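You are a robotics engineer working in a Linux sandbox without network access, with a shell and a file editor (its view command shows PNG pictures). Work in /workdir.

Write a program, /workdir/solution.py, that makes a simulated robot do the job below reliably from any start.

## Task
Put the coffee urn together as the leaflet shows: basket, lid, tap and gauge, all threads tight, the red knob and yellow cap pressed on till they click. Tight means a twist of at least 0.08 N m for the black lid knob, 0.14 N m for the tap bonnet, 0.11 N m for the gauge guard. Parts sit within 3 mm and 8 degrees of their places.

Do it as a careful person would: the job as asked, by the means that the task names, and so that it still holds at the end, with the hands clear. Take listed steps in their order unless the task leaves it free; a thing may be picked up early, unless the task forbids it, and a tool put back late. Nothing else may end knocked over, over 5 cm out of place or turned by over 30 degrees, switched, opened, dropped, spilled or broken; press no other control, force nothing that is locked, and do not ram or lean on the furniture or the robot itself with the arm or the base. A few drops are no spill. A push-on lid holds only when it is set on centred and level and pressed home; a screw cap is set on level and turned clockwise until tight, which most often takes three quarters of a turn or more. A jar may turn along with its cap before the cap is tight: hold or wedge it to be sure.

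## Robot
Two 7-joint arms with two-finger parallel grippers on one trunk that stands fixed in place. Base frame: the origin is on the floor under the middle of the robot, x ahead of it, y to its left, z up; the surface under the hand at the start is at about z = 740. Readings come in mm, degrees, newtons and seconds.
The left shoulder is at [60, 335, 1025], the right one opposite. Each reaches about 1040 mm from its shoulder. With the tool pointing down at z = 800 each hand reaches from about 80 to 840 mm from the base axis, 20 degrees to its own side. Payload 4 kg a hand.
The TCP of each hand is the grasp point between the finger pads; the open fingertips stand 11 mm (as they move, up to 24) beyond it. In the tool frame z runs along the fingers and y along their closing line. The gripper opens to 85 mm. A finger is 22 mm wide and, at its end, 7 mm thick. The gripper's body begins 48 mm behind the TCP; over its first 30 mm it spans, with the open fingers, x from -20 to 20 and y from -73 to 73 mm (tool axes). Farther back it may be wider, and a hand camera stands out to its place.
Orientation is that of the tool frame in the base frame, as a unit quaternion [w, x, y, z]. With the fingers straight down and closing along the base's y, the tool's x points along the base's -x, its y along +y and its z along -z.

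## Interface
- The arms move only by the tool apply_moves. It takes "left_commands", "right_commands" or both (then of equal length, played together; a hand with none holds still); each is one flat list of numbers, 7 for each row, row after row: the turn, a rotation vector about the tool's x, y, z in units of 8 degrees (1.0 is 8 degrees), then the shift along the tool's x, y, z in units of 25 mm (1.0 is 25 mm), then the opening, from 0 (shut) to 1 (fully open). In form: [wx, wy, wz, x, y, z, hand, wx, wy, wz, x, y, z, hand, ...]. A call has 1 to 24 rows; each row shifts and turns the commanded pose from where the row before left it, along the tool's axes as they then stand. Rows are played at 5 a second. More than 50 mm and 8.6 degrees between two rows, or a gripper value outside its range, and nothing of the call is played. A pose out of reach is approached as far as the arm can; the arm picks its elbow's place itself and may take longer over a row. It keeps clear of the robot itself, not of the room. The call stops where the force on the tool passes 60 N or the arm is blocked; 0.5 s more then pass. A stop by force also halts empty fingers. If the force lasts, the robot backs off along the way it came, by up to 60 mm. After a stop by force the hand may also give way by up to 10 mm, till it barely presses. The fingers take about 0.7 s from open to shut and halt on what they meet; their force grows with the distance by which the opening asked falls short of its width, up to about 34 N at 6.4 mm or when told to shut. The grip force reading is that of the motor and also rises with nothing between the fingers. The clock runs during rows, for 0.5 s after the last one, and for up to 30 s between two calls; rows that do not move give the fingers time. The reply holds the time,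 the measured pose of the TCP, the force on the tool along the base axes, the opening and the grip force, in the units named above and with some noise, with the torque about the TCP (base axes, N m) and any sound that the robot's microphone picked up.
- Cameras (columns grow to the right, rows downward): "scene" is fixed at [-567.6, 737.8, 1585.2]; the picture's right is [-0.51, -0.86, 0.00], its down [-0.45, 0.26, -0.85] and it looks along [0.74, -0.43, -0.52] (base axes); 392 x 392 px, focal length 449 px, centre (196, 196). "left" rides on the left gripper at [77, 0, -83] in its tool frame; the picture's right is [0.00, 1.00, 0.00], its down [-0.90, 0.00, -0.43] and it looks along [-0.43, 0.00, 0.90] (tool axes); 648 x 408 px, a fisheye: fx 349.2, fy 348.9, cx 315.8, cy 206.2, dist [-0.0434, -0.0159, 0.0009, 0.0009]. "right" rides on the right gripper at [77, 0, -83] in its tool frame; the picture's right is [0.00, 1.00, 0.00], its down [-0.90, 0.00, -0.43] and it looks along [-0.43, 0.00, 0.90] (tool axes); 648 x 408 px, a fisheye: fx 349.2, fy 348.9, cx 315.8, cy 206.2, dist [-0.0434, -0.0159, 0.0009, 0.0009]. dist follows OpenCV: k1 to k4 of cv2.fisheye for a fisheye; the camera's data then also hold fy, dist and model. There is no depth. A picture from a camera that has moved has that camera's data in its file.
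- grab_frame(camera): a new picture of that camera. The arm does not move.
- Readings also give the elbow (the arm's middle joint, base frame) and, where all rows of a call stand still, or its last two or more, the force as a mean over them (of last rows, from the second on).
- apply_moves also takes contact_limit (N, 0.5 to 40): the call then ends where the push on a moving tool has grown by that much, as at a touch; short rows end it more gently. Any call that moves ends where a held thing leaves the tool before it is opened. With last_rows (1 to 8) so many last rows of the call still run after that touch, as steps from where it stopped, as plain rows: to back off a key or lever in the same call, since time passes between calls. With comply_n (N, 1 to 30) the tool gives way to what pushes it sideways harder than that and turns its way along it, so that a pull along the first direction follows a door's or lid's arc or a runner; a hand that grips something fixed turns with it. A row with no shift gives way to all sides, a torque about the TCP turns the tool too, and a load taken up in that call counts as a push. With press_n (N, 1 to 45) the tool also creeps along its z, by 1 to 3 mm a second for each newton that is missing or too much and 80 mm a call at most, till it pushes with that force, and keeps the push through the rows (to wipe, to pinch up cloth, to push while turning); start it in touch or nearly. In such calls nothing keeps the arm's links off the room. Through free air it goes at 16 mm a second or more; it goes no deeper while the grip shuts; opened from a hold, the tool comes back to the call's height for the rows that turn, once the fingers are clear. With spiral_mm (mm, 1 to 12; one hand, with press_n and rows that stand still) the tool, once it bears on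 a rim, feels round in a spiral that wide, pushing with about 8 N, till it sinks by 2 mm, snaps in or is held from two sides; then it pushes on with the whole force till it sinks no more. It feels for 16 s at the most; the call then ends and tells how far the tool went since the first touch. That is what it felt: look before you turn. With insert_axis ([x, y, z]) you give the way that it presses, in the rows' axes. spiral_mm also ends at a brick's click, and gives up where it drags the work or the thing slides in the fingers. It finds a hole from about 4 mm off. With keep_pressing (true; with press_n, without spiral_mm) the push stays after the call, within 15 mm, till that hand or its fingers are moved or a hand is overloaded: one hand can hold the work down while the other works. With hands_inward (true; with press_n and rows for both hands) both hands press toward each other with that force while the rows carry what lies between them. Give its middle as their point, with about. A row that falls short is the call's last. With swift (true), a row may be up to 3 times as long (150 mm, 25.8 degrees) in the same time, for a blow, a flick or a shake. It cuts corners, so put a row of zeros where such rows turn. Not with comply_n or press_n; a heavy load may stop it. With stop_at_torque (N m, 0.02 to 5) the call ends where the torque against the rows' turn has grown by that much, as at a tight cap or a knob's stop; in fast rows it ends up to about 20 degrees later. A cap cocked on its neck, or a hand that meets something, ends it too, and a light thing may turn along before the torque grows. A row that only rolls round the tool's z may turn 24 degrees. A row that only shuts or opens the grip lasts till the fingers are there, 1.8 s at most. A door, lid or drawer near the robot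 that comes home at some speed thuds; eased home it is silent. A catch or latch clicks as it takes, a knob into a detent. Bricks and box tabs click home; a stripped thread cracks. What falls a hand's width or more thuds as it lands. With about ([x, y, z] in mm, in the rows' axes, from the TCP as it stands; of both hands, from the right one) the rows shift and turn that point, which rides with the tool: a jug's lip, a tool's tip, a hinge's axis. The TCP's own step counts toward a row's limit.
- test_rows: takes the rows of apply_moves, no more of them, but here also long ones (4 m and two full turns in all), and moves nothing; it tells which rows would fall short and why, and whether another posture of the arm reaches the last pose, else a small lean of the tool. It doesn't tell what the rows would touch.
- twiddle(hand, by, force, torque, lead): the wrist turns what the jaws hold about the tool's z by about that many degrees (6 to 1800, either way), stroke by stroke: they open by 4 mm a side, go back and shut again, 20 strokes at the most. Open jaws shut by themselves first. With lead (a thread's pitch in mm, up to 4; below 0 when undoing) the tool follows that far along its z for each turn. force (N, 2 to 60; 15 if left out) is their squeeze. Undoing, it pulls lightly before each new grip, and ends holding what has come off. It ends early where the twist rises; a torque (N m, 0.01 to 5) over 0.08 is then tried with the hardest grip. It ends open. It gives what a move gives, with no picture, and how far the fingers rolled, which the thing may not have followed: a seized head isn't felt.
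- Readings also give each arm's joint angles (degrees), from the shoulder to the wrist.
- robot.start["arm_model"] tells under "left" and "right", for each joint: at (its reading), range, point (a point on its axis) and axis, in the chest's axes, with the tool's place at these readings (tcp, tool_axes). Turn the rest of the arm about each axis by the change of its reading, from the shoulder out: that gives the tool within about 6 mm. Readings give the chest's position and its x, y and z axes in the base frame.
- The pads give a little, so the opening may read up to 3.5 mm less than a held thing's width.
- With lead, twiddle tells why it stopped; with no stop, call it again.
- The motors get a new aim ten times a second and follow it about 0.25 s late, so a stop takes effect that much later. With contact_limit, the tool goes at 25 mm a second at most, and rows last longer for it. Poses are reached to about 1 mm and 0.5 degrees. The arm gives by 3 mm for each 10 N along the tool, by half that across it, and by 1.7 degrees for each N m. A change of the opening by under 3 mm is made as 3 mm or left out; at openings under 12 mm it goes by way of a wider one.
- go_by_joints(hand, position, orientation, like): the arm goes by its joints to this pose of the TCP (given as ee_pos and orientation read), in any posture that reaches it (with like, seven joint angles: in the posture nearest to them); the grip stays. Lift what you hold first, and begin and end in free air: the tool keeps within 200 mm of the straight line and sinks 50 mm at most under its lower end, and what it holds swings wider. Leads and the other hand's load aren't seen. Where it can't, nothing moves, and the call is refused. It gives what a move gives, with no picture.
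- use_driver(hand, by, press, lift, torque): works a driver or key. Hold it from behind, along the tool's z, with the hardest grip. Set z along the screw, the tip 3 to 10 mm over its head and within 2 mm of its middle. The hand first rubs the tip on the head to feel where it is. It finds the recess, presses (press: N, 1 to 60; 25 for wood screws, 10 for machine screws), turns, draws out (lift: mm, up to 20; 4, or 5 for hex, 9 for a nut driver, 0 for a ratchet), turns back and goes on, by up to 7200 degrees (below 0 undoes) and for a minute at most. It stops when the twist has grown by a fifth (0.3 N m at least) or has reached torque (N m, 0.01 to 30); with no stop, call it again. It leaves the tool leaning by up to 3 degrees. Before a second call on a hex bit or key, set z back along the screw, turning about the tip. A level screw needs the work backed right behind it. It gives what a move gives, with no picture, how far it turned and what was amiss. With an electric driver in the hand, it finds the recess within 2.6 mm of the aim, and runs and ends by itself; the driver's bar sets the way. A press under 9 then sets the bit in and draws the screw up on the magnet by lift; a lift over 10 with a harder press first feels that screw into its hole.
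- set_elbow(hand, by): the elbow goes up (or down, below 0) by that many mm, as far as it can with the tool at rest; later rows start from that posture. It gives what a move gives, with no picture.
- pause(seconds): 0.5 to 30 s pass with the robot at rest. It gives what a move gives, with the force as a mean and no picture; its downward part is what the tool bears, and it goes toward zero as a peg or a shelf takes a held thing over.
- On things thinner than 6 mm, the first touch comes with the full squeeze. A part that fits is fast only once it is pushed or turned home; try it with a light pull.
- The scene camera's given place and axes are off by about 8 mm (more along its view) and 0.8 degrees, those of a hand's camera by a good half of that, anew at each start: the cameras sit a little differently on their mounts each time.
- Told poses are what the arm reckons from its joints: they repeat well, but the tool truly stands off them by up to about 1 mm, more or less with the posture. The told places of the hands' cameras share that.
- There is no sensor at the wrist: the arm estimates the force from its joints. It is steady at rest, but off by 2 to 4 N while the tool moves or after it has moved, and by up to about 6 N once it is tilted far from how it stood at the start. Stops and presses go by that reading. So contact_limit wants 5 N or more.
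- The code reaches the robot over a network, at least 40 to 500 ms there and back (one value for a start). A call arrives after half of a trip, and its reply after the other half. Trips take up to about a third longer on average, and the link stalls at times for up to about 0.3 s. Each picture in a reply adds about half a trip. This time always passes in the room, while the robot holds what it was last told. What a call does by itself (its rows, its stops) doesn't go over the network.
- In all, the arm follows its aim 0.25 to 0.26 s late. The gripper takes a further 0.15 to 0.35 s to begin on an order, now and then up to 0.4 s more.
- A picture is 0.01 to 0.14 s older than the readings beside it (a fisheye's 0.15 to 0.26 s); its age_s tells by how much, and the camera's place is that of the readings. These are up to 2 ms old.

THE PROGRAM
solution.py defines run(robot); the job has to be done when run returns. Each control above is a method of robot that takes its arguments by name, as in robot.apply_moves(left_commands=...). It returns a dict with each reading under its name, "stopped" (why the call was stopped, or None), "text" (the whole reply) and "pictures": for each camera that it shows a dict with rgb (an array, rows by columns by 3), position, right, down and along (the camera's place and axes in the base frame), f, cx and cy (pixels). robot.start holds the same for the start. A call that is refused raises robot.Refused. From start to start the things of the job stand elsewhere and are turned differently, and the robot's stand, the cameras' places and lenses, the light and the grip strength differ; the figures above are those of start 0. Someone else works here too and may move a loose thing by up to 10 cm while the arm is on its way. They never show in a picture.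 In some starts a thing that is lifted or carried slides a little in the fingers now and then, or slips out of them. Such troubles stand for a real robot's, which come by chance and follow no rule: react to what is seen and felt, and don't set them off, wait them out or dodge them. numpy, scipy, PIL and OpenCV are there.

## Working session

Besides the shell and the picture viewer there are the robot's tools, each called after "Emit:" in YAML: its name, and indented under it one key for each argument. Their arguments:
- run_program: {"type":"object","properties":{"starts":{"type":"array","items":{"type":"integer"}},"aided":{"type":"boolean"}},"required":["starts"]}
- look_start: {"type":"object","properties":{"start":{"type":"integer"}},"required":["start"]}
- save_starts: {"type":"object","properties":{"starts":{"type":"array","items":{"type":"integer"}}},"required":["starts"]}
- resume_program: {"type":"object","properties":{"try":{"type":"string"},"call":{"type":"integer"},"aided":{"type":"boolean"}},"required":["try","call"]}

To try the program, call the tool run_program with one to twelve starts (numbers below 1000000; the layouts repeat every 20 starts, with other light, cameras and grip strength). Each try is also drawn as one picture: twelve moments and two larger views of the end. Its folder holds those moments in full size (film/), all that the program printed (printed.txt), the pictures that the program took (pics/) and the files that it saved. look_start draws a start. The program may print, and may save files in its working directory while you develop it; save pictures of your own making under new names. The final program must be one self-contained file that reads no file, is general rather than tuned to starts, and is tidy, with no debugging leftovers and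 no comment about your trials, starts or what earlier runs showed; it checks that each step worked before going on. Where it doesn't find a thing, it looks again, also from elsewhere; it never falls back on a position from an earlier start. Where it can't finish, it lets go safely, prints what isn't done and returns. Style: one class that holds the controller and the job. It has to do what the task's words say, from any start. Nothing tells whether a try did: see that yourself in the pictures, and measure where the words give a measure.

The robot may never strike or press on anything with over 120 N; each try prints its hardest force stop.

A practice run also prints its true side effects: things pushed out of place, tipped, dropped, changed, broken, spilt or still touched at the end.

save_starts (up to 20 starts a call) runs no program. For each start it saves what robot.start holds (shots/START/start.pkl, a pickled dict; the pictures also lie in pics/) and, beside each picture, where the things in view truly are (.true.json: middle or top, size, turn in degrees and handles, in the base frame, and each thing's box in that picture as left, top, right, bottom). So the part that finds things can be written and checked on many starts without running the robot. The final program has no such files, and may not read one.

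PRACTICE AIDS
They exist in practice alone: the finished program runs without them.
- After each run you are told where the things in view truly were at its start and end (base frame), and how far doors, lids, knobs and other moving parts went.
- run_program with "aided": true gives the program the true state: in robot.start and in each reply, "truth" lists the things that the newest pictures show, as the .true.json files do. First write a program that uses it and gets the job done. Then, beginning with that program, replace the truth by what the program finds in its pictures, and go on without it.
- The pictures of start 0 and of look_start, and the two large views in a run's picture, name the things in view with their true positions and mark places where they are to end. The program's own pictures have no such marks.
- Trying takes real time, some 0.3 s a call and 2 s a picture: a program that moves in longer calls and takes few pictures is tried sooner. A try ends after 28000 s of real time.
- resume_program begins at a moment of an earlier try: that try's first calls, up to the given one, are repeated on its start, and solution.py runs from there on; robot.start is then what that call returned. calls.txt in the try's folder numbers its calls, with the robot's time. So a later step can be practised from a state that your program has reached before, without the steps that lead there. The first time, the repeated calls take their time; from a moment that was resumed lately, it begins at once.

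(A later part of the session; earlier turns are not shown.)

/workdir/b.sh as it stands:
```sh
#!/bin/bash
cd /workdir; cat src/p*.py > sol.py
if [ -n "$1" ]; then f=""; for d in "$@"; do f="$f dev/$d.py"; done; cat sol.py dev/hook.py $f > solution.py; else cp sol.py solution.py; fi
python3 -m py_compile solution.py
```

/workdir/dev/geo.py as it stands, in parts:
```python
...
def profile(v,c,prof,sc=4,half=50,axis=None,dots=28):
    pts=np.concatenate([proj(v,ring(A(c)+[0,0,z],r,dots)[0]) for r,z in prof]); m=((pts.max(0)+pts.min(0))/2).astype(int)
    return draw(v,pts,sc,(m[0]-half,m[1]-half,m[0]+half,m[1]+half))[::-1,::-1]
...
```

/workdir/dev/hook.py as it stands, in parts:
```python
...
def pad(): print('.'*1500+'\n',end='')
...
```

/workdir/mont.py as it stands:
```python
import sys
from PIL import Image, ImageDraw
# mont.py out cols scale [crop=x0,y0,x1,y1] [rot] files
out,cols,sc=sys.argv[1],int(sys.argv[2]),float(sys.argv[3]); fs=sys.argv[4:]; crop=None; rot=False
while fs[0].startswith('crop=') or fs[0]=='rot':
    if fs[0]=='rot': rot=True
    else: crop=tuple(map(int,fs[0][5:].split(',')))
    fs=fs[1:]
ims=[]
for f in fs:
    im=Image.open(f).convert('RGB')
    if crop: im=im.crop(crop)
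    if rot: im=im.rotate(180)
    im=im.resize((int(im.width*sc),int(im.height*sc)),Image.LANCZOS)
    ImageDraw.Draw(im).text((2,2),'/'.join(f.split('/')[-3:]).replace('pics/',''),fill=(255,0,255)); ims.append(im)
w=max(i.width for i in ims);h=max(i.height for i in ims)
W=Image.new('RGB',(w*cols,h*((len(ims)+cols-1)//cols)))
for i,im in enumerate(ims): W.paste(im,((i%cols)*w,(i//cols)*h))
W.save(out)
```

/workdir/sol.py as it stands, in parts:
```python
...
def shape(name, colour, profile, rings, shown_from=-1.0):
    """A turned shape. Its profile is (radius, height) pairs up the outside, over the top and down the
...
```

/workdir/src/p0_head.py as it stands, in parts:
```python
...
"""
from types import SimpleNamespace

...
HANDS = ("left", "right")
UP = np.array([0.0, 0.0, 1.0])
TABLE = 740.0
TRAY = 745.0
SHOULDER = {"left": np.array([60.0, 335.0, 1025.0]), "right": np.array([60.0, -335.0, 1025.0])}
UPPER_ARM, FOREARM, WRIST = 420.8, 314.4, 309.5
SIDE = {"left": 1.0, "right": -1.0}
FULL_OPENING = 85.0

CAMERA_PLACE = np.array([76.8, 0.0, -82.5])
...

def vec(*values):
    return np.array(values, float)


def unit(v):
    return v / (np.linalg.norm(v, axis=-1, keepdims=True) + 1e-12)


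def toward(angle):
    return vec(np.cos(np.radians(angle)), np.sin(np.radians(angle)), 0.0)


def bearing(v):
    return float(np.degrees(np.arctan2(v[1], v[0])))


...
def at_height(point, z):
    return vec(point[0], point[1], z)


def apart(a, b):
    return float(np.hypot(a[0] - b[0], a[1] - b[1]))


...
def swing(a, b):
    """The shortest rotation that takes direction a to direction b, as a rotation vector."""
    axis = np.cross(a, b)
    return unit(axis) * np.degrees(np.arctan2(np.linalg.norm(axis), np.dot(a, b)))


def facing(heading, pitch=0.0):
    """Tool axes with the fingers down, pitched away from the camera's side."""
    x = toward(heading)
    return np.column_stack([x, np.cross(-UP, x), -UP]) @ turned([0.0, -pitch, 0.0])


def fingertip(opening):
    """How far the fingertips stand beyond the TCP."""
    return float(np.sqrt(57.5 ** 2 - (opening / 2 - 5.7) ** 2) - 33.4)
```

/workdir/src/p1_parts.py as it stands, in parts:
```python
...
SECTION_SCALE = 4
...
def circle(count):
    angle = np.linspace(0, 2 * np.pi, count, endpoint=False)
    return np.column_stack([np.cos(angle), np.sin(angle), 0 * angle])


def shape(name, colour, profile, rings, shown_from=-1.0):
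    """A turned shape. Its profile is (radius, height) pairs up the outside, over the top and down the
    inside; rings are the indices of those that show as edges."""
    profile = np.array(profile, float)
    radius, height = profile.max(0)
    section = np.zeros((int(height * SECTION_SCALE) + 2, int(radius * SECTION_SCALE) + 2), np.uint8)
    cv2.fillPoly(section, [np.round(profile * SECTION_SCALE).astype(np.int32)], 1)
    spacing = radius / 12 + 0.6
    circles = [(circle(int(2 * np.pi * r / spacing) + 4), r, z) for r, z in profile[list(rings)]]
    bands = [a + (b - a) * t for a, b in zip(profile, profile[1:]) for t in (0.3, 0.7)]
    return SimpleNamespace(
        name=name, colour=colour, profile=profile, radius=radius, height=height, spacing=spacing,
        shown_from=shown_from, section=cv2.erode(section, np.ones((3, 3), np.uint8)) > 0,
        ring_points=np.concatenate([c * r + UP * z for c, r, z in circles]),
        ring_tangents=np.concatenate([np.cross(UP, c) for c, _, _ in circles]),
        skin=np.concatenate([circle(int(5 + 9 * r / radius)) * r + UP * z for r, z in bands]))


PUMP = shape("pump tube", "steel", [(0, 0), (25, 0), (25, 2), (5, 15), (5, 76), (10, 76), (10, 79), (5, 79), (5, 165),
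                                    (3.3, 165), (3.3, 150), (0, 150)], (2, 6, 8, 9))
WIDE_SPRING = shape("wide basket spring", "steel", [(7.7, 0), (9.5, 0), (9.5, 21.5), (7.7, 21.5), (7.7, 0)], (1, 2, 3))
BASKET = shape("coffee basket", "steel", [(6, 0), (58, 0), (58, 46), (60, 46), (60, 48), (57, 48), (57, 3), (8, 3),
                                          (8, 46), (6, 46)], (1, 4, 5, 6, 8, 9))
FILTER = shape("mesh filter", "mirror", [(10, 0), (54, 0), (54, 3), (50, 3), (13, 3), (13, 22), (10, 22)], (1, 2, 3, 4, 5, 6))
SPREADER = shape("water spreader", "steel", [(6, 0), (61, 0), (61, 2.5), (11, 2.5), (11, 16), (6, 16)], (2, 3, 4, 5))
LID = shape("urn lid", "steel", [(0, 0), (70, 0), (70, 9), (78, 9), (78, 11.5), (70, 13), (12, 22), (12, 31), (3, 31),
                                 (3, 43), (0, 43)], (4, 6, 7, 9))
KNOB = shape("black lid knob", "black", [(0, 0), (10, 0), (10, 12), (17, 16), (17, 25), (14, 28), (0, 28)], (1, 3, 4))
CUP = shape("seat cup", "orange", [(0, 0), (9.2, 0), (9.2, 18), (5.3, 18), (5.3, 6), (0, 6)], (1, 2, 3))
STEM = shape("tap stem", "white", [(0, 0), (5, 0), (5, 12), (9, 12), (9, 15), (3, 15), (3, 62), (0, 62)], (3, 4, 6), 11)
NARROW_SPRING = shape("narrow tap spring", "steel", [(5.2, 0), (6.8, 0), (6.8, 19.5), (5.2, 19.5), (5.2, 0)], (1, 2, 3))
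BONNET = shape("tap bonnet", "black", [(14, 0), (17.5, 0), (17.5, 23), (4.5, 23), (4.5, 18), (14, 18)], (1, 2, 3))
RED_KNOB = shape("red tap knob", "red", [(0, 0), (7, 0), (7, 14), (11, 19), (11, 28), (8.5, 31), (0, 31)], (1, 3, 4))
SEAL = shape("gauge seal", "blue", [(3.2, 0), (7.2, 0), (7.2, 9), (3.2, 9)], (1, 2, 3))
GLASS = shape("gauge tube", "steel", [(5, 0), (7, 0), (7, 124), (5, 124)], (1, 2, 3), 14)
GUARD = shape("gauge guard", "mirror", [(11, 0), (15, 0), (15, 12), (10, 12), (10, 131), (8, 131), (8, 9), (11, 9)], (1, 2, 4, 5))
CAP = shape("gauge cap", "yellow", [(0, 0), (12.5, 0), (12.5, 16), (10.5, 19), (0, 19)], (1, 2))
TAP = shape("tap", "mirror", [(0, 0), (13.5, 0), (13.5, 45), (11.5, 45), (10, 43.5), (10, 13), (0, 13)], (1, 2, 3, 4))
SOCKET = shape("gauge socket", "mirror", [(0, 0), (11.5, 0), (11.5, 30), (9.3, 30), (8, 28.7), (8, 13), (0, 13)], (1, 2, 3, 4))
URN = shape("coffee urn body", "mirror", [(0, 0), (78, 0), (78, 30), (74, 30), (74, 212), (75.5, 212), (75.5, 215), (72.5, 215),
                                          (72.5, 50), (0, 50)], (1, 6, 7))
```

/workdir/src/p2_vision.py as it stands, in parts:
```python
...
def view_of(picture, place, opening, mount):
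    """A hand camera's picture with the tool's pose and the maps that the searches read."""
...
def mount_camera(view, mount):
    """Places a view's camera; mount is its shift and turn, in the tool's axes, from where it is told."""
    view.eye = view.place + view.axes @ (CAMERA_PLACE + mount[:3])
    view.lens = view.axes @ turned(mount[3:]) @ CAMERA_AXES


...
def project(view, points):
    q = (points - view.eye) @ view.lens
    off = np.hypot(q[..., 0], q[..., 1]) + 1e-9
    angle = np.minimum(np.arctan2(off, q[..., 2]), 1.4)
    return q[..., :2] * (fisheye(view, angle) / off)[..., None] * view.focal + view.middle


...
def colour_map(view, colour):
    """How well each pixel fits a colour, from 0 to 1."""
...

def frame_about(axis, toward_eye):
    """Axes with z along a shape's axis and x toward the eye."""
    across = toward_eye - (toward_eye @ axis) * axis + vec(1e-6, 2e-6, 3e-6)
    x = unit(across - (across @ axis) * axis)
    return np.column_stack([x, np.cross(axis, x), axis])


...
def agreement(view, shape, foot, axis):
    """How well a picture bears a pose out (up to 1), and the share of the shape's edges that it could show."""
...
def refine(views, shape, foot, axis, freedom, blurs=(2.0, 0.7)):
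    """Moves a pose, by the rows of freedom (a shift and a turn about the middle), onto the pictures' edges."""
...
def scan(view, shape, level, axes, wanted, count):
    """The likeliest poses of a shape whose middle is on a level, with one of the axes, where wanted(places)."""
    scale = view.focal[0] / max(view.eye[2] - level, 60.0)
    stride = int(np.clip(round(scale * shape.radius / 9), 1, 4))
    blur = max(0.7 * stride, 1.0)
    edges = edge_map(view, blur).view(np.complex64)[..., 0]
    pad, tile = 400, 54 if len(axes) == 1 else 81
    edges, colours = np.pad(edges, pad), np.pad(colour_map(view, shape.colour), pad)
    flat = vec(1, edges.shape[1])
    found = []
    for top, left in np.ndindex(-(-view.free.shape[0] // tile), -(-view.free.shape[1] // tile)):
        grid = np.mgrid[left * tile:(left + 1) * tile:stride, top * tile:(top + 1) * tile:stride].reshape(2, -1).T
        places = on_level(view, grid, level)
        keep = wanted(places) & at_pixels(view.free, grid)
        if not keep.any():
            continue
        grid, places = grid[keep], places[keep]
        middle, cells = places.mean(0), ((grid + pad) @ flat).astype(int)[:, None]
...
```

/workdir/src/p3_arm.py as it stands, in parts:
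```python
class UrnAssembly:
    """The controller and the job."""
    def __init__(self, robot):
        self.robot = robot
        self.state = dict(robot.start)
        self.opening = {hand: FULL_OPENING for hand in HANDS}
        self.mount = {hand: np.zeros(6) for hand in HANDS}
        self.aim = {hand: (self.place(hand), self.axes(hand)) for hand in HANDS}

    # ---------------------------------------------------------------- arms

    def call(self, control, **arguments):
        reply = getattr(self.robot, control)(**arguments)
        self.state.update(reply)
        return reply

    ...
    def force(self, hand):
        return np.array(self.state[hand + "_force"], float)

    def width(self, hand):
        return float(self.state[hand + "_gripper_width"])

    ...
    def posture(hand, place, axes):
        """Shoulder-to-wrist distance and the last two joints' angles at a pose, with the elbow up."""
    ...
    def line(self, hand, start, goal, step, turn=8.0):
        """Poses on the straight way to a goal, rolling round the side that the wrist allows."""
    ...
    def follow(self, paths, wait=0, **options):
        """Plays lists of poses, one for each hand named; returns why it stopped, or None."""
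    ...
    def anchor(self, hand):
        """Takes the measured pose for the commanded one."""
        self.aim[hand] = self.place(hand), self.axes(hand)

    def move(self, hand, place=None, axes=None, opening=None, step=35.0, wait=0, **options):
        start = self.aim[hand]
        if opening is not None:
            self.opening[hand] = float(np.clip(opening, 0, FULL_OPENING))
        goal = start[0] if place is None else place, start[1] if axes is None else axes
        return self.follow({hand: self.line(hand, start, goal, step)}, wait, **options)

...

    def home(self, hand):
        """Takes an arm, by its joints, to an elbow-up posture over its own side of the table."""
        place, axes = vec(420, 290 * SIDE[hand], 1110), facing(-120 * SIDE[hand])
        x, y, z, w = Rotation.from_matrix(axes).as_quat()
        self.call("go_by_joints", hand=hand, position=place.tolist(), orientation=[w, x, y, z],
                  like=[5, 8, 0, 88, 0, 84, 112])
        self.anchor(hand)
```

```bash
cd /workdir && python3 - <<'E'
s=open('src/p2_vision.py').read()
s=s.replace('''    edges, colours = np.pad(edges, pad), np.pad(colour_map(view, shape.colour), pad)
    flat = vec(1, edges.shape[1])
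''','''    flat = vec(1, edges.shape[1] + 2 * pad)
    edges, colours = np.pad(edges, pad).ravel(), np.pad(colour_map(view, shape.colour), pad).ravel()
''')
open('src/p2_vision.py','w').write(s)
E
./b.sh; cd dev; python3 t4.py
```

```text
   [ 617.9  -267.99  735.89] [0.8 1. ]
   [ 611.18 -269.48  735.26] [0.83 1.  ]
   [ 610.77 -269.14  735.34] [0.83 1.  ]
   [ 624.01 -277.89  736.36] [0.86 1.  ]
   [ 618.58 -268.31  735.52] [0.66 0.79]
   [ 617.34 -268.34  736.56] [0.82 1.  ]
   [ 617.68 -267.99  736.41] [0.8 1. ]
   [ 617.51 -267.67  735.27] [0.81 1.  ]
   [ 621.27 -268.64  738.43] [0.68 0.88]
[   1.64   -6.52   -7.52    0.32   -0.07    0.13  615.91 -276.44] [0.31 0.08 0.   0.12 0.67 0.01 0.   0.21 0.29 0.16 0.04 0.06 0.09 0.09 0.   0.13 0.21 0.03]
   [ 616.7  -276.29  743.18] [0.8 1. ]
   [ 616.46 -275.84  742.77] [0.82 1.  ]
   [ 616.14 -275.56  742.96] [0.82 1.  ]
   [ 615.98 -276.66  743.73] [0.86 1.  ]
   [ 617.23 -276.43  743.33] [0.66 0.79]
   [ 616.26 -276.44  743.87] [0.82 1.  ]
   [ 616.5  -276.21  743.65] [0.8 1. ]
   [ 616.34 -276.28  743.05] [0.8 1. ]
   [ 616.37 -276.56  744.4 ] [0.68 0.88]
[   1.63   -6.21   -7.69    0.37   -0.06    0.15  615.93 -276.46] [0.08 0.08 0.   0.12 0.57 0.03 0.01 0.21 0.13 0.18 0.03 0.14 0.09 0.09 0.01 0.16 0.12 0.  ]
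[ 1.95 -6.28 -7.2   0.32 -0.12  0.14] 0.9741601943969727
   [462.52 353.33 754.45] [0.91 1.  ]
   [468.28 350.88 754.44] [0.92 1.  ]
   [470.53 356.79 754.46] [0.92 1.  ]
   [464.82 358.99 754.37] [0.9 1. ]
   [462.55 353.47 754.71] [0.91 0.81]
   [462.66 353.03 754.1 ] [0.91 0.98]
   [462.95 353.23 754.19] [0.92 1.  ]
   [463.08 353.65 753.27] [0.94 1.  ]
   [458.58 353.04 751.19] [0.88 0.82]
[ -4.21   2.4    9.07   0.11   0.1    0.23 466.67 355.02] [0.18 0.14 0.06 0.18 0.07 0.04 0.01 0.04 0.08 0.1  0.15 0.05 0.09 0.13 0.09 0.01 0.08 0.17]
   [466.52 355.03 745.19] [0.91 1.  ]
   [466.62 354.82 745.22] [0.92 1.  ]
   [466.75 355.05 745.24] [0.92 1.  ]
   [466.65 355.07 745.1 ] [0.9 1. ]
   [466.49 354.92 745.37] [0.91 0.81]
   [466.62 354.91 744.92] [0.91 0.98]
   [466.8  354.96 744.95] [0.92 1.  ]
   [466.94 355.16 743.84] [0.94 1.  ]
   [466.65 354.99 745.2 ] [0.87 0.82]
[ -4.21   2.46   9.1    0.12   0.09   0.25 466.68 355.01] [0.11 0.13 0.11 0.13 0.08 0.02 0.01 0.05 0.1  0.1  0.14 0.09 0.04 0.14 0.07 0.02 0.06 0.19]
[-4.65  2.94  9.06  0.24  0.22  0.34]
[ 600.45 -290.31  899.8 ] 179.92504855441658
[ 600.01 -290.1   899.87] -131.0898724336242
[ 599.11 -290.65  899.76] -130.57023544548287
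[ 601.01 -289.76  899.9 ] 90.05045343064289
[ 529.21 -290.07  898.86] -179.83264109873815
[ 649.76 -290.27  919.82] -179.82420284902489
[ 600.46 -339.26  919.55] 179.68899195919252
[ 599.61 -289.71  999.71] -179.8851811570151
[ 600.02 -289.86  909.34] -179.97599976028522
```

```bash
cd /workdir && cat dev/e13.py dev/e14.py; sed -n 1,40p dev/e10.py; grep -E "roll|stroke" runs/021_start1/printed.txt | tail -12 | cut -c1-190;  grep -E "roll|stroke" runs/022_start1/printed.txt | cut -c1-190 | tail -8
```

```text
def run(robot):
    j=begin(robot); h='right'; H=118; g=vec(467.5,85.3,0)
    K.update({'gauge guard':{'centre':[613,-437,0]},'gauge cap':{'centre':[522,-531,0]}})
    letgo(j,h,28,50); shot(j,h,'glass_done','gauge tube'); j.anchor(h)
    fly(j,h,vec(400,-200,1000),H,1000)
    pick(j,h,'gauge guard',860,22,60,z=1000)
    fly(j,h,vec(400,-200,1100),H,1100)
    fly(j,h,at_height(g,1090),H,1100); shot(j,h,'guard_over','gauge tube','gauge guard')
    lower(j,h,g,950,step=4); shot(j,h,'guard_down','gauge tube','gauge guard')
    if j.place(h)[2]>1000:
        press(j,h,10,spiral_mm=3); print({k:v for k,v in j.last.items() if not k.startswith(('left_','right_','chest','text','truth','pictures'))}); shot(j,h,'guard_sp','gauge tube','gauge guard'); j.anchor(h)
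        lower(j,h,g,950,step=4); shot(j,h,'guard_down','gauge tube','gauge guard')
    z=j.place(h)[2]; tot=0
    for k in range(12):
        j.opening[h]=32; j.move(h,wait=2); j.move(h,at_height(g,z-.5*k),facing(190),wait=1); j.set_jaws(h,0)
        j.move(h,at_height(g,z-.5*k-1.5),facing(50),stop_at_torque=.35); r=j.last
        tot+=(190-bearing(j.axes(h)[:,0]))%360; save(j,h,'t'); t=truth(j,'gauge guard')
        print('%d'%tot,'Tz',r['right_torque'][2],'STOP' if r['stopped'] else '',j.place(h),j.force(h),j.width(h),t['centre'],t['yaw'],t['tilt'])
        if r['stopped']: break
def run(robot):
    j=begin(robot); h='right'; H=118; g=vec(467.0,85.0,0)
    K.update({'gauge cap':{'centre':[522,-531,0]}})
    j.set_jaws(h,32); j.move(h,vec(467.5,85.3,964),facing(190),wait=1); j.set_jaws(h,0)
    for k in range(5):
        out=[]
        for i in range(5):
            r=j.call('apply_moves',right_commands=[0,0,.5,0,0,0,0]); out.append(r['right_torque'][2])
        save(j,h,'t'); print(k*20+20,out,truth(j,'gauge guard')['yaw'],(truth(j,'coffee urn body') or {}).get('yaw'),j.width(h))
    j.anchor(h); letgo(j,h,34,50)
    fly(j,h,vec(400,-200,1040),H,1040)
    pick(j,h,'gauge cap',747,25,90,z=1000)
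    fly(j,h,vec(400,-200,1040),H,1040)
    fly(j,h,at_height(g,1000),H,1040); shot(j,h,'cap_over','gauge cap','gauge guard')
    lower(j,h,g,960,step=2); shot(j,h,'cap_down','gauge cap')
    for n in(10,15,20,25): press(j,h,n,5); shot(j,h,'cap_p','gauge cap')
    j.anchor(h); letgo(j,h,40,50); shot(j,h,'cap_done','gauge cap')
def run(robot):
    j=begin(robot); h='right'; tap=vec(393,18.5,0); tot=233
    def p(tag): print(tag,j.place(h),'hd %.0f'%bearing(j.axes(h)[:,0]),swing(-UP,j.axes(h)[:,2])[:2].round(1),j.force(h),j.width(h),np.round(j.state['right_joint angles'])[[0,2,4,6]])
    for k,o in enumerate(({},{'press_n':6})):
        j.opening[h]=44; j.move(h,wait=2); p('open'); j.move(h,at_height(tap,871),facing(196),wait=1); p('back'); j.set_jaws(h,0); p('shut')
        for i in range(4):
            r=j.call('apply_moves',right_commands=[0,0,9/8,0,0,0,0]*2,**o); p('  r')
    j.opening[h]=44; j.move(h,wait=2); j.move(h,at_height(tap,1000),facing(196),wait=1); p('air')
    for i in range(4):
        r=j.call('apply_moves',right_commands=[0,0,9/8,0,0,0,.5]*2); p('  r')
```

```bash
cd /workdir && python3 - <<'E'
s=open('src/p3_arm.py').read()
s=s.replace('''        self.aim = {hand: (self.place(hand), self.axes(hand)) for hand in HANDS}
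''','''        self.aim = {hand: (self.place(hand), self.axes(hand)) for hand in HANDS}
        self.held = {hand: None for hand in HANDS}
        self.loose = {}
        self.guesses = {}
        self.fitted = []
        self.urn = None
        self.tap_side = 0.0
''')
i=s.index('    def home(')
s=s[:i]+'''    def home(self, hand):
        """Takes an arm, by its joints, to an elbow-up posture over its own side of the table."""
        place, axes = vec(420, 290 * SIDE[hand], 1110), facing(-120 * SIDE[hand])
        x, y, z, w = Rotation.from_matrix(axes).as_quat()
        self.call("go_by_joints", hand=hand, position=place.tolist(), orientation=[w, x, y, z],
                  like=[5, 8, 0, 88, 0, 84, 112])
        self.anchor(hand)

    # ---------------------------------------------------------------- ways through the room

    def posts(self, but=None):
        """What is known to stand on the table, as upright cylinders: rows of x, y, top and radius."""
        things = [(part, *pose) for part, pose in self.loose.items() if part is not but]
        rows = [(0.0, 0.0, 0.0, 0.0)]
        if self.urn is not None:
            things += [(fixture, self.site(fixture), UP) for fixture in (URN, TAP, SOCKET)]
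            things += [(step.part, at_height(self.site(step.site), step.seat), UP) for step in self.fitted]
            rows += [(*(self.urn + 95 * toward(self.tap_side + turn))[:2], 935.0, 22.0) for turn in (-90, 90)]
        for part, foot, axis in things:
            for middle, radius in part.slices(foot, axis):
                rows.append((*middle[:2], middle[2] + radius * np.hypot(*axis[:2]), radius))
        return np.array(rows)

    def site(self, fixture):
        """The foot of the urn, of its tap or of its gauge socket."""
        reach, turn, z = SITES[fixture]
        return at_height(self.urn + reach * toward(self.tap_side + turn), z)

    def bulk(self, hand, opening):
        """The hand and what it holds as balls in the tool's axes: rows of x, y, z and radius."""
        tip, gap = fingertip(opening), opening / 2
        half = [(6, gap + 3, tip - 5, 5), (-6, gap + 3, tip - 5, 5), (0, gap + 6, tip - 22, 11),
                (0, gap + 16, tip - 46, 16), (0, 50, -62, 19), (0, 22, -72, 26), (77, 10, -94, 25)]
        balls = half + [(x, -y, z, r) for x, y, z, r in half]
        balls += [(40, 0, -108, 26), (0, 0, -110, 42), (0, 0, -160, 45), (0, 0, -220, 50), (0, 0, -290, 55)]
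        grip = self.held[hand]
        if grip:
            across = frame_about(grip.axis, vec(0, 1, 0))
            for middle, radius in grip.part.slices(grip.foot, grip.axis):
                balls += [(*p, 3) for p in middle + radius * circle(int(radius / 4) + 3) @ across.T]
        return np.array(balls, float)

    @staticmethod
    def clearance(balls, posts, poses):
        points = np.concatenate([place + balls[:, :3] @ axes.T for place, axes in poses])
        aside = np.linalg.norm(points[:, None, :2] - posts[:, :2], axis=2) - posts[:, 3]
        above = points[:, 2:] - posts[:, 2]
        gaps = np.where((aside > 0) & (above > 0), np.hypot(aside, above), np.maximum(aside, above))
        return float((gaps.min(1) - np.tile(balls[:, 3], len(poses))).min())

    @staticmethod
    def within_reach(hand, place, axes):
        """The place, drawn toward the shoulder on its level as far as the arm's length asks."""
        wrist = place - WRIST * axes[:, 2] - SHOULDER[hand]
        room = np.sqrt(max(REACH ** 2 - wrist[2] ** 2, 0.0))
        return place - max(np.hypot(*wrist[:2]) - room, 0.0) * unit(at_height(wrist, 0))

    def ascent(self, hand, place, axes, height):
        """The poses by which the tool rises from a pose to a height: straight up, then inward if need be."""
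        wrist = place - WRIST * axes[:, 2] - SHOULDER[hand]
        headroom = np.sqrt(max(REACH ** 2 - wrist[0] ** 2 - wrist[1] ** 2, 0.0)) - wrist[2]
        top = at_height(place, max(height, place[2]))
        over = place + UP * np.clip(headroom, 0, top[2] - place[2])
        return [(place, axes), (over, axes), (self.within_reach(hand, top, axes), axes)]

    def travel(self, hand, place, axes, opening=None):
        """Goes up, across and down to a pose, and comes to rest there."""
        start = self.aim[hand]
        if opening is not None:
            self.opening[hand] = opening
        balls, posts = self.bulk(hand, max(self.opening[hand], self.width(hand))), self.posts()
        drop = max((balls[:, 3] - balls[:, :3] @ r[2]).max() for r in (start[1], axes))
        near = apart(start[0], place) < 130 and np.trace(start[1].T @ axes) > 2.9
        lowest = max(start[0][2], place[2]) if near else CRUISE + drop
        for height in lowest + np.arange(0, 200, 15):
            rise, fall = self.ascent(hand, *start, height), self.ascent(hand, place, axes, height)[::-1]
            across = self.line(hand, rise[-1], fall[0], 35.0)
            if self.clearance(balls, posts, [rise[-1], *across]) > 5:
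                break
        up, down = ([pose for a, b in zip(leg, leg[1:]) if np.linalg.norm(a[0] - b[0]) > 0.01
                     for pose in self.line(hand, a, b, 25.0)] for leg in (rise, fall))
        stop = self.follow({hand: up + across + down}, wait=1)
        if stop:
            raise Setback(f"the {hand} arm was stopped on its way ({stop})")
        if np.linalg.norm(self.place(hand) - place) > 1.3:
            self.anchor(hand)
            self.move(hand, place, axes, wait=1)

    def park(self, hand):
        self.travel(hand, vec(400, 400 * SIDE[hand], 1080), facing(0))

'''
open('src/p3_arm.py','w').write(s)
h=open('src/p0_head.py').read()
h=h.replace("FULL_OPENING = 85.0\n","REACH = 720.0\nFULL_OPENING = 85.0\nCRUISE = 890.0\n")
h=h.replace('''def vec(*values):''','''class Setback(Exception):
    """Something did not go as planned; the step may be tried again."""


def vec(*values):''')
open('src/p0_head.py','w').write(h)
p=open('src/p1_parts.py').read()
i=p.index('def shape('); k=p.index('PUMP =')
p=p[:i]+'''@dataclass(eq=False)
class Shape:
    """A turned shape. Its profile is (radius, height) pairs up the outside, over the top and down the
    inside; rings are the indices of those that show as edges."""
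    name: str
    colour: str
    profile: list
    rings: tuple
    shown_from: float = -1.0

    def __post_init__(self):
        self.profile = profile = np.array(self.profile, float)
        self.radius, self.height = profile.max(0)
        self.spacing = self.radius / 12 + 0.6
        section = np.zeros((int(self.height * SECTION_SCALE) + 2, int(self.radius * SECTION_SCALE) + 2), np.uint8)
        cv2.fillPoly(section, [np.round(profile * SECTION_SCALE).astype(np.int32)], 1)
        self.section = cv2.erode(section, np.ones((3, 3), np.uint8)) > 0
        rings = [(circle(int(2 * np.pi * r / self.spacing) + 4), r, z) for r, z in profile[list(self.rings)]]
        self.ring_points = np.concatenate([c * r + UP * z for c, r, z in rings])
        self.ring_tangents = np.concatenate([np.cross(UP, c) for c, _, _ in rings])
        bands = [a + (b - a) * t for a, b in zip(profile, profile[1:]) for t in (0.3, 0.7)]
        self.skin = np.concatenate([circle(int(5 + 9 * r / self.radius)) * r + UP * z for r, z in bands])

    def slices(self, foot, axis):
        """The middles and radii of some cuts across the shape."""
        outside = self.profile[:self.profile[:, 1].argmax() + 1]
        cuts = [a + (b - a) * t for a, b in zip(outside, outside[1:])
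                for t in np.linspace(1, 0, int(abs(b[1] - a[1]) / 15) + 1, endpoint=False)]
        return [(foot + axis * z, r) for r, z in [outside[0], *cuts]]


'''+p[k:].replace('= shape(','= Shape(').rstrip()+'''

# Where the urn's fixtures stand: distance from its axis, angle from the tap's side, height of the foot.
SITES = {URN: (0.0, 0.0, TABLE), TAP: (133.0, 0.0, 799.0), SOCKET: (116.0, -47.0, 799.0)}

# The parts of each hand, those that are easiest to tell apart first.
PARTS = {"left": [FILTER, LID, BASKET, PUMP],
         "right": [SPREADER, CUP, RED_KNOB, CAP, SEAL, BONNET, KNOB, STEM, WIDE_SPRING, GLASS, GUARD, NARROW_SPRING]}


'''
open('src/p1_parts.py','w').write(p)
h=open('src/p0_head.py').read().replace("from types import","from dataclasses import dataclass\nfrom types import")
open('src/p0_head.py','w').write(h)
E
cat > src/p4_find.py <<'E'
    # ---------------------------------------------------------------- looking

    def look(self, hand):
        picture = self.call("grab_frame", camera=hand)["pictures"][hand]
        return view_of(picture, self.place(hand), self.width(hand), self.mount[hand])

    def look_from(self, hand, eye, axes, opening=None):
        place = self.within_reach(hand, eye - axes @ CAMERA_PLACE, axes)
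        self.travel(hand, place, axes, opening)
        return self.look(hand)

    def overview(self, hand):
        """Pictures that together show a hand's side of the table."""
        side = SIDE[hand]
        stations = [(490, 460, 0), (620, 460, -30), (620, 230, -30), (490, 230, 0)]
        return [self.look_from(hand, vec(x, side * y, 1100), facing(0, pitch), FULL_OPENING)
                for x, y, pitch in stations]

    @staticmethod
    def azimuth(hand, place):
        return bearing(place - SHOULDER[hand])

    def calibrate(self, hand, views):
        """Finds how a camera truly sits on its hand, from pictures of one flat part on its tray."""
        mark = PARTS[hand][0]
        level = TRAY + mark.height / 2
        found = [(agreement(view, mark, foot, UP), foot) for view in views
                 for guess, _ in scan(view, mark, level, [UP], lambda p: p[:, 0] < 850, 2)
                 for foot, _ in [refine([view], mark, guess, UP, SHIFTS, (3.0, 0.7))]]
        foot = at_height(max(found, key=lambda entry: np.prod(entry[0]))[1], TRAY)
        ahead = self.azimuth(hand, foot)
        stations = [(0, 955, -80), (0, 955, 0), (0, 955, 80), (0, 1070, 80), (0, 1070, 0), (0, 1070, -80),
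                    (120, 990, 0), (-70, 990, 0)]
        views = []
        for aside, z, turn in stations:
            axes = facing(ahead + turn)
            place = at_height(foot + aside * SIDE[hand] * toward(ahead + 90), z)
            views.append(self.look_from(hand, place + axes @ CAMERA_PLACE, axes))
        self.mount[hand] = mount_from(views, mark, foot)

    def find_urn(self):
        """Finds the urn's axis and the side on which its tap stands."""
        axes = facing(0, -25)
        view = self.look_from("right", vec(570, 0, 1240), axes, FULL_OPENING)
        guess, _ = scan(view, URN, TABLE + URN.height / 2, [UP], lambda p: (abs(p[:, 1]) < 250) & (p[:, 0] < 850), 1)[0]
        views = [self.look_from("right", at_height(guess, 1240) + vec(-20, y, 0), axes) for y in (90, -110)]
        return view, views
E
cat >> src/p2_vision.py <<'E'


def mount_from(views, mark, foot):
    """How a camera sits on its hand, from views of a flat part that stands near foot, at that height."""
    mount, face = np.zeros(6), UP * mark.profile[2, 1]
    for first in (True, False):
        pixels = []
        for view in views:
            mount_camera(view, mount)
            guesses = first and scan(view, mark, foot[2] + mark.height / 2, [UP], near(foot, 45), 1)
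            seen, _ = refine([view], mark, guesses[0][0] if guesses else foot, UP, SHIFTS, (3.0, 1.5, 0.7))
            pixels.append(project(view, seen + face))

        def misfit(unknowns):
            for view in views:
                mount_camera(view, unknowns[:6])
            point = at_height(unknowns[6:], foot[2]) + face
            return np.concatenate([*(project(view, point) - pixel for view, pixel in zip(views, pixels)),
                                   unknowns[:6] * [0.02, 0.02, 0.02, 0.2, 0.2, 0.2]])

        fit = least_squares(misfit, [*mount, *foot[:2]], loss="soft_l1", f_scale=0.3)
        mount, foot = fit.x[:6], at_height(fit.x[6:], foot[2])
    print('calib', mount, foot, abs(fit.fun[:-6]).round(2))  # DEV
    return mount


def near(place, distance):
    return lambda places: np.hypot(*(places - place)[:, :2].T) < distance


E
python3 - <<'E'
s=open('/workdir/src/p2_vision.py').read()
s=s.replace('''def frame_about(''','''SLIDES = np.eye(6)[:2]
SHIFTS = np.diag([1.0, 1.0, 2.0, 0.0, 0.0, 0.0])[:3]


def frame_about(''',1)
open('/workdir/src/p2_vision.py','w').write(s)
E
cat > dev/hook.py <<'E'

import json,time
np.set_printoptions(precision=2,suppress=True,linewidth=170)
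def st(j,h,tag=''):
    l=j.state; R=j.axes(h)
    print(tag,'t=%.1f'%l['t'],h[0],j.place(h),'hd %.1f'%bearing(R[:,0]),'lean',swing(-UP,R[:,2])[:2],'F',j.force(h),'Tz',l[h+'_torque'][2],'w',l[h+'_gripper_width'],l[h+'_finger_force'],(l.get('stopped') or '')[:110],(j.last or {}).get('heard') or '')
def jt(j,h): print('   joints',j.state[h+'_joint angles'],'elbow',j.state[h+'_elbow'],np.array(j.posture(h,j.place(h),j.axes(h))))
K={}; DEV=SimpleNamespace(n=0,calls=0,tag='v')
def truth(j,n):
    for t in j.state.get('truth') or []:
        if t['name']==n: return t
_call=UrnAssembly.call
def _c(self,control,**a):
    r=_call(self,control,**a); DEV.calls+=1
    for t in r.get('truth') or []: K[t['name']]=t
    if control!='grab_frame': self.last=r
    else:
        h=a['camera']; p=r['pictures'][h]; DEV.n+=1; name='%03d_%s'%(DEV.n,DEV.tag.replace(' ','_'))
        cv2.imwrite(name+'.png',p['rgb'][:,:,::-1])
        json.dump({**{k:(v.tolist() if hasattr(v,'tolist') else v) for k,v in p.items() if k!='rgb'},'P':self.place(h).tolist(),'w':self.width(h),'hand':h,'fix':self.mount[h].tolist(),'truth':r.get('truth'),'call':DEV.calls,'t':r['t']},open(name+'.json','w'))
    if r.get('heard'): print('      HEARD',r['heard'],'t',r['t'])
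    return r
UrnAssembly.call=_c; UrnAssembly.last=None
def tpose(t):
    y,k=np.radians(t['yaw']),np.radians(t['tilt'])
    return vec(*t['centre']),t['yaw'],t['tilt']
E
cat > dev/d1.py <<'E'
def run(robot):
    j=UrnAssembly(robot)
    for t in robot.start['truth']: K[t['name']]=t
    for h in HANDS: j.home(h)
    for h in HANDS:
        DEV.tag='over_'+h; views=j.overview(h); jt(j,h)
        DEV.tag='cal_'+h; j.calibrate(h,views); print(K[PARTS[h][0].name]['centre']); j.park(h)
    DEV.tag='urn'; j.find_urn(); j.park('right')
    h='right'
    for n in('narrow tap spring','gauge guard','black lid knob','gauge seal','gauge cap','gauge tube','tap stem'):
        if n not in K: print('no',n); continue
        c=vec(*K[n]['centre']); DEV.tag='close_'+n; a=j.azimuth(h,c)
        j.look_from(h,at_height(c+40*toward(a),max(1000,K[n]['foot_top_z'][1]+170)),facing(a),85)
    print('t',j.state['t'])
E
./b.sh d1
```

```text
(no output)
```

Emit:
run_program:
  starts: [20,29]
  aided: true

```text
start 20: the program crashed; ended at 13 s after 4 calls; force stops 0; side effects: none; picture: runs/023_start20/film.png
truly, at the start (base frame, mm): coffee urn body middle [485.0, 113.0, 847.0], turned -103.0 degrees; pump tube middle [552.0, 340.0, 827.0], turned -92.0 degrees; wide basket spring middle [475.0, -91.0, 756.0], turned -90.0 degrees; coffee basket middle [373.0, 372.0, 769.0], turned -92.0 degrees; mesh filter middle [374.0, 516.0, 756.0], turned -92.0 degrees; water spreader middle [565.0, -126.0, 753.0], turned -90.0 degrees; urn lid middle [536.0, 484.0, 766.0], turned -92.0 degrees; seat cup middle [365.0, -91.0, 754.0], turned -90.0 degrees; tap stem middle [365.0, -156.0, 776.0], turned -90.0 degrees; narrow tap spring middle [419.0, -320.0, 755.0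], turned -80.0 degrees; gauge seal middle [374.0, -261.0, 749.0], turned 39.0 degrees; gauge tube middle [590.0, -231.0, 807.0], turned -90.0 degrees; black lid knob middle [614.0, -379.0, 754.0], turned -124.0 degrees; tap bonnet middle [440.0, -151.0, 756.0], turned -90.0 degrees; red tap knob middle [435.0, -216.0, 760.0], turned -90.0 degrees; gauge guard middle [544.0, -407.0, 752.0], turned -57.0 degrees
truly, at the end (base frame, mm): coffee urn body middle [485.0, 113.0, 847.0], turned -103.0 degrees; pump tube middle [552.0, 340.0, 827.0], turned -92.0 degrees; wide basket spring middle [475.0, -91.0, 756.0], turned -90.0 degrees; coffee basket middle [373.0, 372.0, 769.0], turned -92.0 degrees; mesh filter middle [374.0, 516.0, 756.0], turned -92.0 degrees; water spreader middle [565.0, -126.0, 753.0], turned -90.0 degrees; urn lid middle [536.0, 484.0, 766.0], turned -92.0 degrees; seat cup middle [365.0, -91.0, 754.0], turned -90.0 degrees; tap stem middle [365.0, -156.0, 776.0], turned -90.0 degrees; narrow tap spring middle [419.0, -320.0, 755.0], turned -80.0 degrees; gauge seal middle [374.0, -261.0, 749.0], turned 39.0 degrees; gauge tube middle [590.0, -231.0, 807.0], turned -90.0 degrees; black lid knob middle [614.0, -379.0, 754.0], turned -124.0 degrees; tap bonnet middle [440.0, -151.0, 756.0], turned -90.0 degrees; red tap knob middle [435.0, -216.0, 760.0], turned -90.0 degrees; gauge guard middle [544.0, -407.0, 752.0], turned -57.0 degrees
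Traceback (most recent call last):
  File "solution.py", line 715, in run
    DEV.tag='over_'+h; views=j.overview(h); jt(j,h)
                             ~~~~~~~~~~^^^
  File "solution.py", line 652, in overview
    return [self.look_from(hand, vec(x, side * y, 1100), facing(0, pitch), FULL_OPENING)
            ~~~~~~~~~~~~~~^^^^^^^^^^^^^^^^^^^^^^^^^^^^^^^^^^^^^^^^^^^^^^^^^^^^^^^^^^^^^^
  File "solution.py", line 646, in look_from
    return self.look(hand)
           ~~~~~~~~~^^^^^^
  File "solution.py", line 640, in look
    picture = self.call("grab_frame", camera=hand)["pictures"][hand]
              ~~~~~~~~~^^^^^^^^^^^^^^^^^^^^^^^^^^^
  File "solution.py", line 703, in _c
    json.dump({**{k:(v.tolist() if hasattr(v,'tolist') else v) for k,v in p.items() if k!='rgb'},'P':self.place(h).tolist(),'w':self.width(h),'hand':h,'fix':self.mount[h].tolist(),'truth':r.get('truth'),'call':DEV.calls,'t':r['t']},open(name+'.json','w'))
                                                                                                                                                                                                                                ~^^^^^
KeyError: 't'

start 29: the program crashed; ended at 12 s after 4 calls; force stops 0; side effects: none; picture: runs/023_start29/film.png
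truly, at the start (base frame, mm): coffee urn body middle [475.0, -41.0, 847.0], turned -77.0 degrees; pump tube middle [617.0, 181.0, 827.0], turned -89.0 degrees; wide basket spring middle [525.0, -241.0, 756.0], turned -90.0 degrees; coffee basket middle [436.0, 204.0, 769.0], turned -89.0 degrees; mesh filter middle [429.0, 348.0, 756.0], turned -89.0 degrees; water spreader middle [615.0, -276.0, 753.0], turned -90.0 degrees; urn lid middle [592.0, 324.0, 766.0], turned -89.0 degrees; seat cup middle [415.0, -241.0, 754.0], turned -90.0 degrees; tap stem middle [415.0, -306.0, 776.0], turned -90.0 degrees; narrow tap spring middle [391.0, -517.0, 750.0], turned -1.0 degrees; gauge seal middle [398.0, -388.0, 749.0], turned -61.0 degrees; gauge tube middle [640.0, -381.0, 807.0], turned -90.0 degrees; black lid knob middle [676.0, -532.0, 754.0], turned -26.0 degrees; tap bonnet middle [490.0, -301.0, 756.0], turned -90.0 degrees; red tap knob middle [485.0, -366.0, 760.0], turned -90.0 degrees; gauge guard middle [615.0, -418.0, 760.0], turned 46.0 degrees
truly, at the end (base frame, mm): coffee urn body middle [475.0, -41.0, 847.0], turned -77.0 degrees; pump tube middle [617.0, 181.0, 827.0], turned -89.0 degrees; wide basket spring middle [525.0, -241.0, 756.0], turned -90.0 degrees; coffee basket middle [436.0, 204.0, 769.0], turned -89.0 degrees; mesh filter middle [429.0, 348.0, 756.0], turned -89.0 degrees; water spreader middle [615.0, -276.0, 753.0], turned -90.0 degrees; urn lid middle [592.0, 324.0, 766.0], turned -89.0 degrees; seat cup middle [415.0, -241.0, 754.0], turned -90.0 degrees; tap stem middle [415.0, -306.0, 776.0], turned -90.0 degrees; narrow tap spring middle [391.0, -517.0, 750.0], turned -1.0 degrees; gauge seal middle [398.0, -388.0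, 749.0], turned -61.0 degrees; gauge tube middle [640.0, -381.0, 807.0], turned -90.0 degrees; black lid knob middle [676.0, -532.0, 754.0], turned -26.0 degrees; tap bonnet middle [490.0, -301.0, 756.0], turned -90.0 degrees; red tap knob middle [485.0, -366.0, 760.0], turned -90.0 degrees; gauge guard middle [615.0, -418.0, 760.0], turned 46.0 degrees
Traceback (most recent call last):
  File "solution.py", line 715, in run
    DEV.tag='over_'+h; views=j.overview(h); jt(j,h)
                             ~~~~~~~~~~^^^
  File "solution.py", line 652, in overview
    return [self.look_from(hand, vec(x, side * y, 1100), facing(0, pitch), FULL_OPENING)
            ~~~~~~~~~~~~~~^^^^^^^^^^^^^^^^^^^^^^^^^^^^^^^^^^^^^^^^^^^^^^^^^^^^^^^^^^^^^^
  File "solution.py", line 646, in look_from
    return self.look(hand)
           ~~~~~~~~~^^^^^^
  File "solution.py", line 640, in look
    picture = self.call("grab_frame", camera=hand)["pictures"][hand]
              ~~~~~~~~~^^^^^^^^^^^^^^^^^^^^^^^^^^^
  File "solution.py", line 703, in _c
    json.dump({**{k:(v.tolist() if hasattr(v,'tolist') else v) for k,v in p.items() if k!='rgb'},'P':self.place(h).tolist(),'w':self.width(h),'hand':h,'fix':self.mount[h].tolist(),'truth':r.get('truth'),'call':DEV.calls,'t':r['t']},open(name+'.json','w'))
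                                                                                                                                                                                                                                ~^^^^^
KeyError: 't'
```

```bash
cd /workdir && sed -i "s/'call':DEV.calls,'t':r\['t'\]/'call':DEV.calls,'t':self.state['t']/" dev/hook.py && ./b.sh d1
```

```text
(no output)
```

Emit:
run_program:
  starts: [29]
  aided: true

```text
start 29: the program ran to its end; ended at 136 s after 82 calls; force stops 0; side effects: none; picture: runs/024_start29/film.png
truly, at the start (base frame, mm): coffee urn body middle [475.0, -41.0, 847.0], turned -77.0 degrees; pump tube middle [617.0, 181.0, 827.0], turned -89.0 degrees; wide basket spring middle [525.0, -241.0, 756.0], turned -90.0 degrees; coffee basket middle [436.0, 204.0, 769.0], turned -89.0 degrees; mesh filter middle [429.0, 348.0, 756.0], turned -89.0 degrees; water spreader middle [615.0, -276.0, 753.0], turned -90.0 degrees; urn lid middle [592.0, 324.0, 766.0], turned -89.0 degrees; seat cup middle [415.0, -241.0, 754.0], turned -90.0 degrees; tap stem middle [415.0, -306.0, 776.0], turned -90.0 degrees; narrow tap spring middle [391.0, -517.0, 750.0], turned -1.0 degrees; gauge seal middle [398.0, -388.0, 749.0], turned -61.0 degrees; gauge tube middle [640.0, -381.0, 807.0], turned -90.0 degrees; black lid knob middle [676.0, -532.0, 754.0], turned -26.0 degrees; tap bonnet middle [490.0, -301.0, 756.0], turned -90.0 degrees; red tap knob middle [485.0, -366.0, 760.0], turned -90.0 degrees; gauge guard middle [615.0, -418.0, 760.0], turned 46.0 degrees
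truly, at the end (base frame, mm): coffee urn body middle [475.0, -41.0, 847.0], turned -77.0 degrees; pump tube middle [617.0, 181.0, 827.0], turned -89.0 degrees; wide basket spring middle [525.0, -241.0, 756.0], turned -90.0 degrees; coffee basket middle [436.0, 204.0, 769.0], turned -89.0 degrees; mesh filter middle [429.0, 348.0, 756.0], turned -89.0 degrees; water spreader middle [615.0, -276.0, 753.0], turned -90.0 degrees; urn lid middle [592.0, 324.0, 766.0], turned -89.0 degrees; seat cup middle [415.0, -241.0, 754.0], turned -90.0 degrees; tap stem middle [415.0, -306.0, 776.0], turned -90.0 degrees; narrow tap spring middle [391.0, -517.0, 750.0], turned -1.0 degrees; gauge seal middle [398.0, -388.0, 749.0], turned -61.0 degrees; gauge tube middle [640.0, -381.0, 807.0], turned -90.0 degrees; black lid knob middle [676.0, -532.0, 754.0], turned -26.0 degrees; tap bonnet middle [490.0, -301.0, 756.0], turned -90.0 degrees; red tap knob middle [485.0, -366.0, 760.0], turned -90.0 degrees; gauge guard middle [615.0, -418.0, 760.0], turned 46.0 degrees
   joints [33.4, 10.1, 21.1, 101.4, -3.9, 69.4, -11.2] elbow [126.2, 293.0, 1439.1] [476.79  69.3  -16.68]
calib [ 1.49 -0.33  1.63 -0.68  0.19 -0.18] [429.01 347.76 745.  ] [0.09 0.03 0.02 0.21 0.03 0.02 0.1  0.14 0.08 0.06 0.02 0.   0.09 0.09 0.16 0.13]
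[429.0, 348.0, 756.0]
   joints [33.5, 10.1, 21.1, 101.4, -3.6, 69.2, -11.6] elbow [126.1, -292.9, 1439.2] [476.37  69.   -17.14]
calib [-1.23 -2.48  2.78 -0.29 -0.3  -0.69] [ 614.27 -275.44  745.  ] [0.1  0.14 0.22 0.22 0.31 0.1  0.09 0.14 0.36 0.07 0.07 0.3  0.16 0.05 0.4  0.02]
[615.0, -276.0, 753.0]
t 135.1
```

```bash
cd /workdir; ls runs/024_start29 | tr '\n' ' '; python3 mont.py tmp/a.png 3 1 runs/024_start29/0{13,14,15,16,25,26,27,30,28}*.png
```

```text
001_over_left.json 001_over_left.png 002_over_left.json 002_over_left.png 003_over_left.json 003_over_left.png 004_over_left.json 004_over_left.png 005_cal_left.json 005_cal_left.png 006_cal_left.json 006_cal_left.png 007_cal_left.json 007_cal_left.png 008_cal_left.json 008_cal_left.png 009_cal_left.json 009_cal_left.png 010_cal_left.json 010_cal_left.png 011_cal_left.json 011_cal_left.png 012_cal_left.json 012_cal_left.png 013_over_right.json 013_over_right.png 014_over_right.json 014_over_right.png 015_over_right.json 015_over_right.png 016_over_right.json 016_over_right.png 017_cal_right.json 017_cal_right.png 018_cal_right.json 018_cal_right.png 019_cal_right.json 019_cal_right.png 020_cal_right.json 020_cal_right.png 021_cal_right.json 021_cal_right.png 022_cal_right.json 022_cal_right.png 023_cal_right.json 023_cal_right.png 024_cal_right.json 024_cal_right.png 025_urn.json 025_urn.png 026_urn.json 026_urn.png 027_urn.json 027_urn.png 028_close_narrow_tap_spring.json 028_close_narrow_tap_spring.png 029_close_gauge_guard.json 029_close_gauge_guard.png 030_close_black_lid_knob.json 030_close_black_lid_knob.png 031_close_gauge_seal.json 031_close_gauge_seal.png 032_close_gauge_cap.json 032_close_gauge_cap.png 033_close_gauge_tube.json 033_close_gauge_tube.png 034_close_tap_stem.json 034_close_tap_stem.png calls.txt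 film film.png pics printed.txt solution.py 
```

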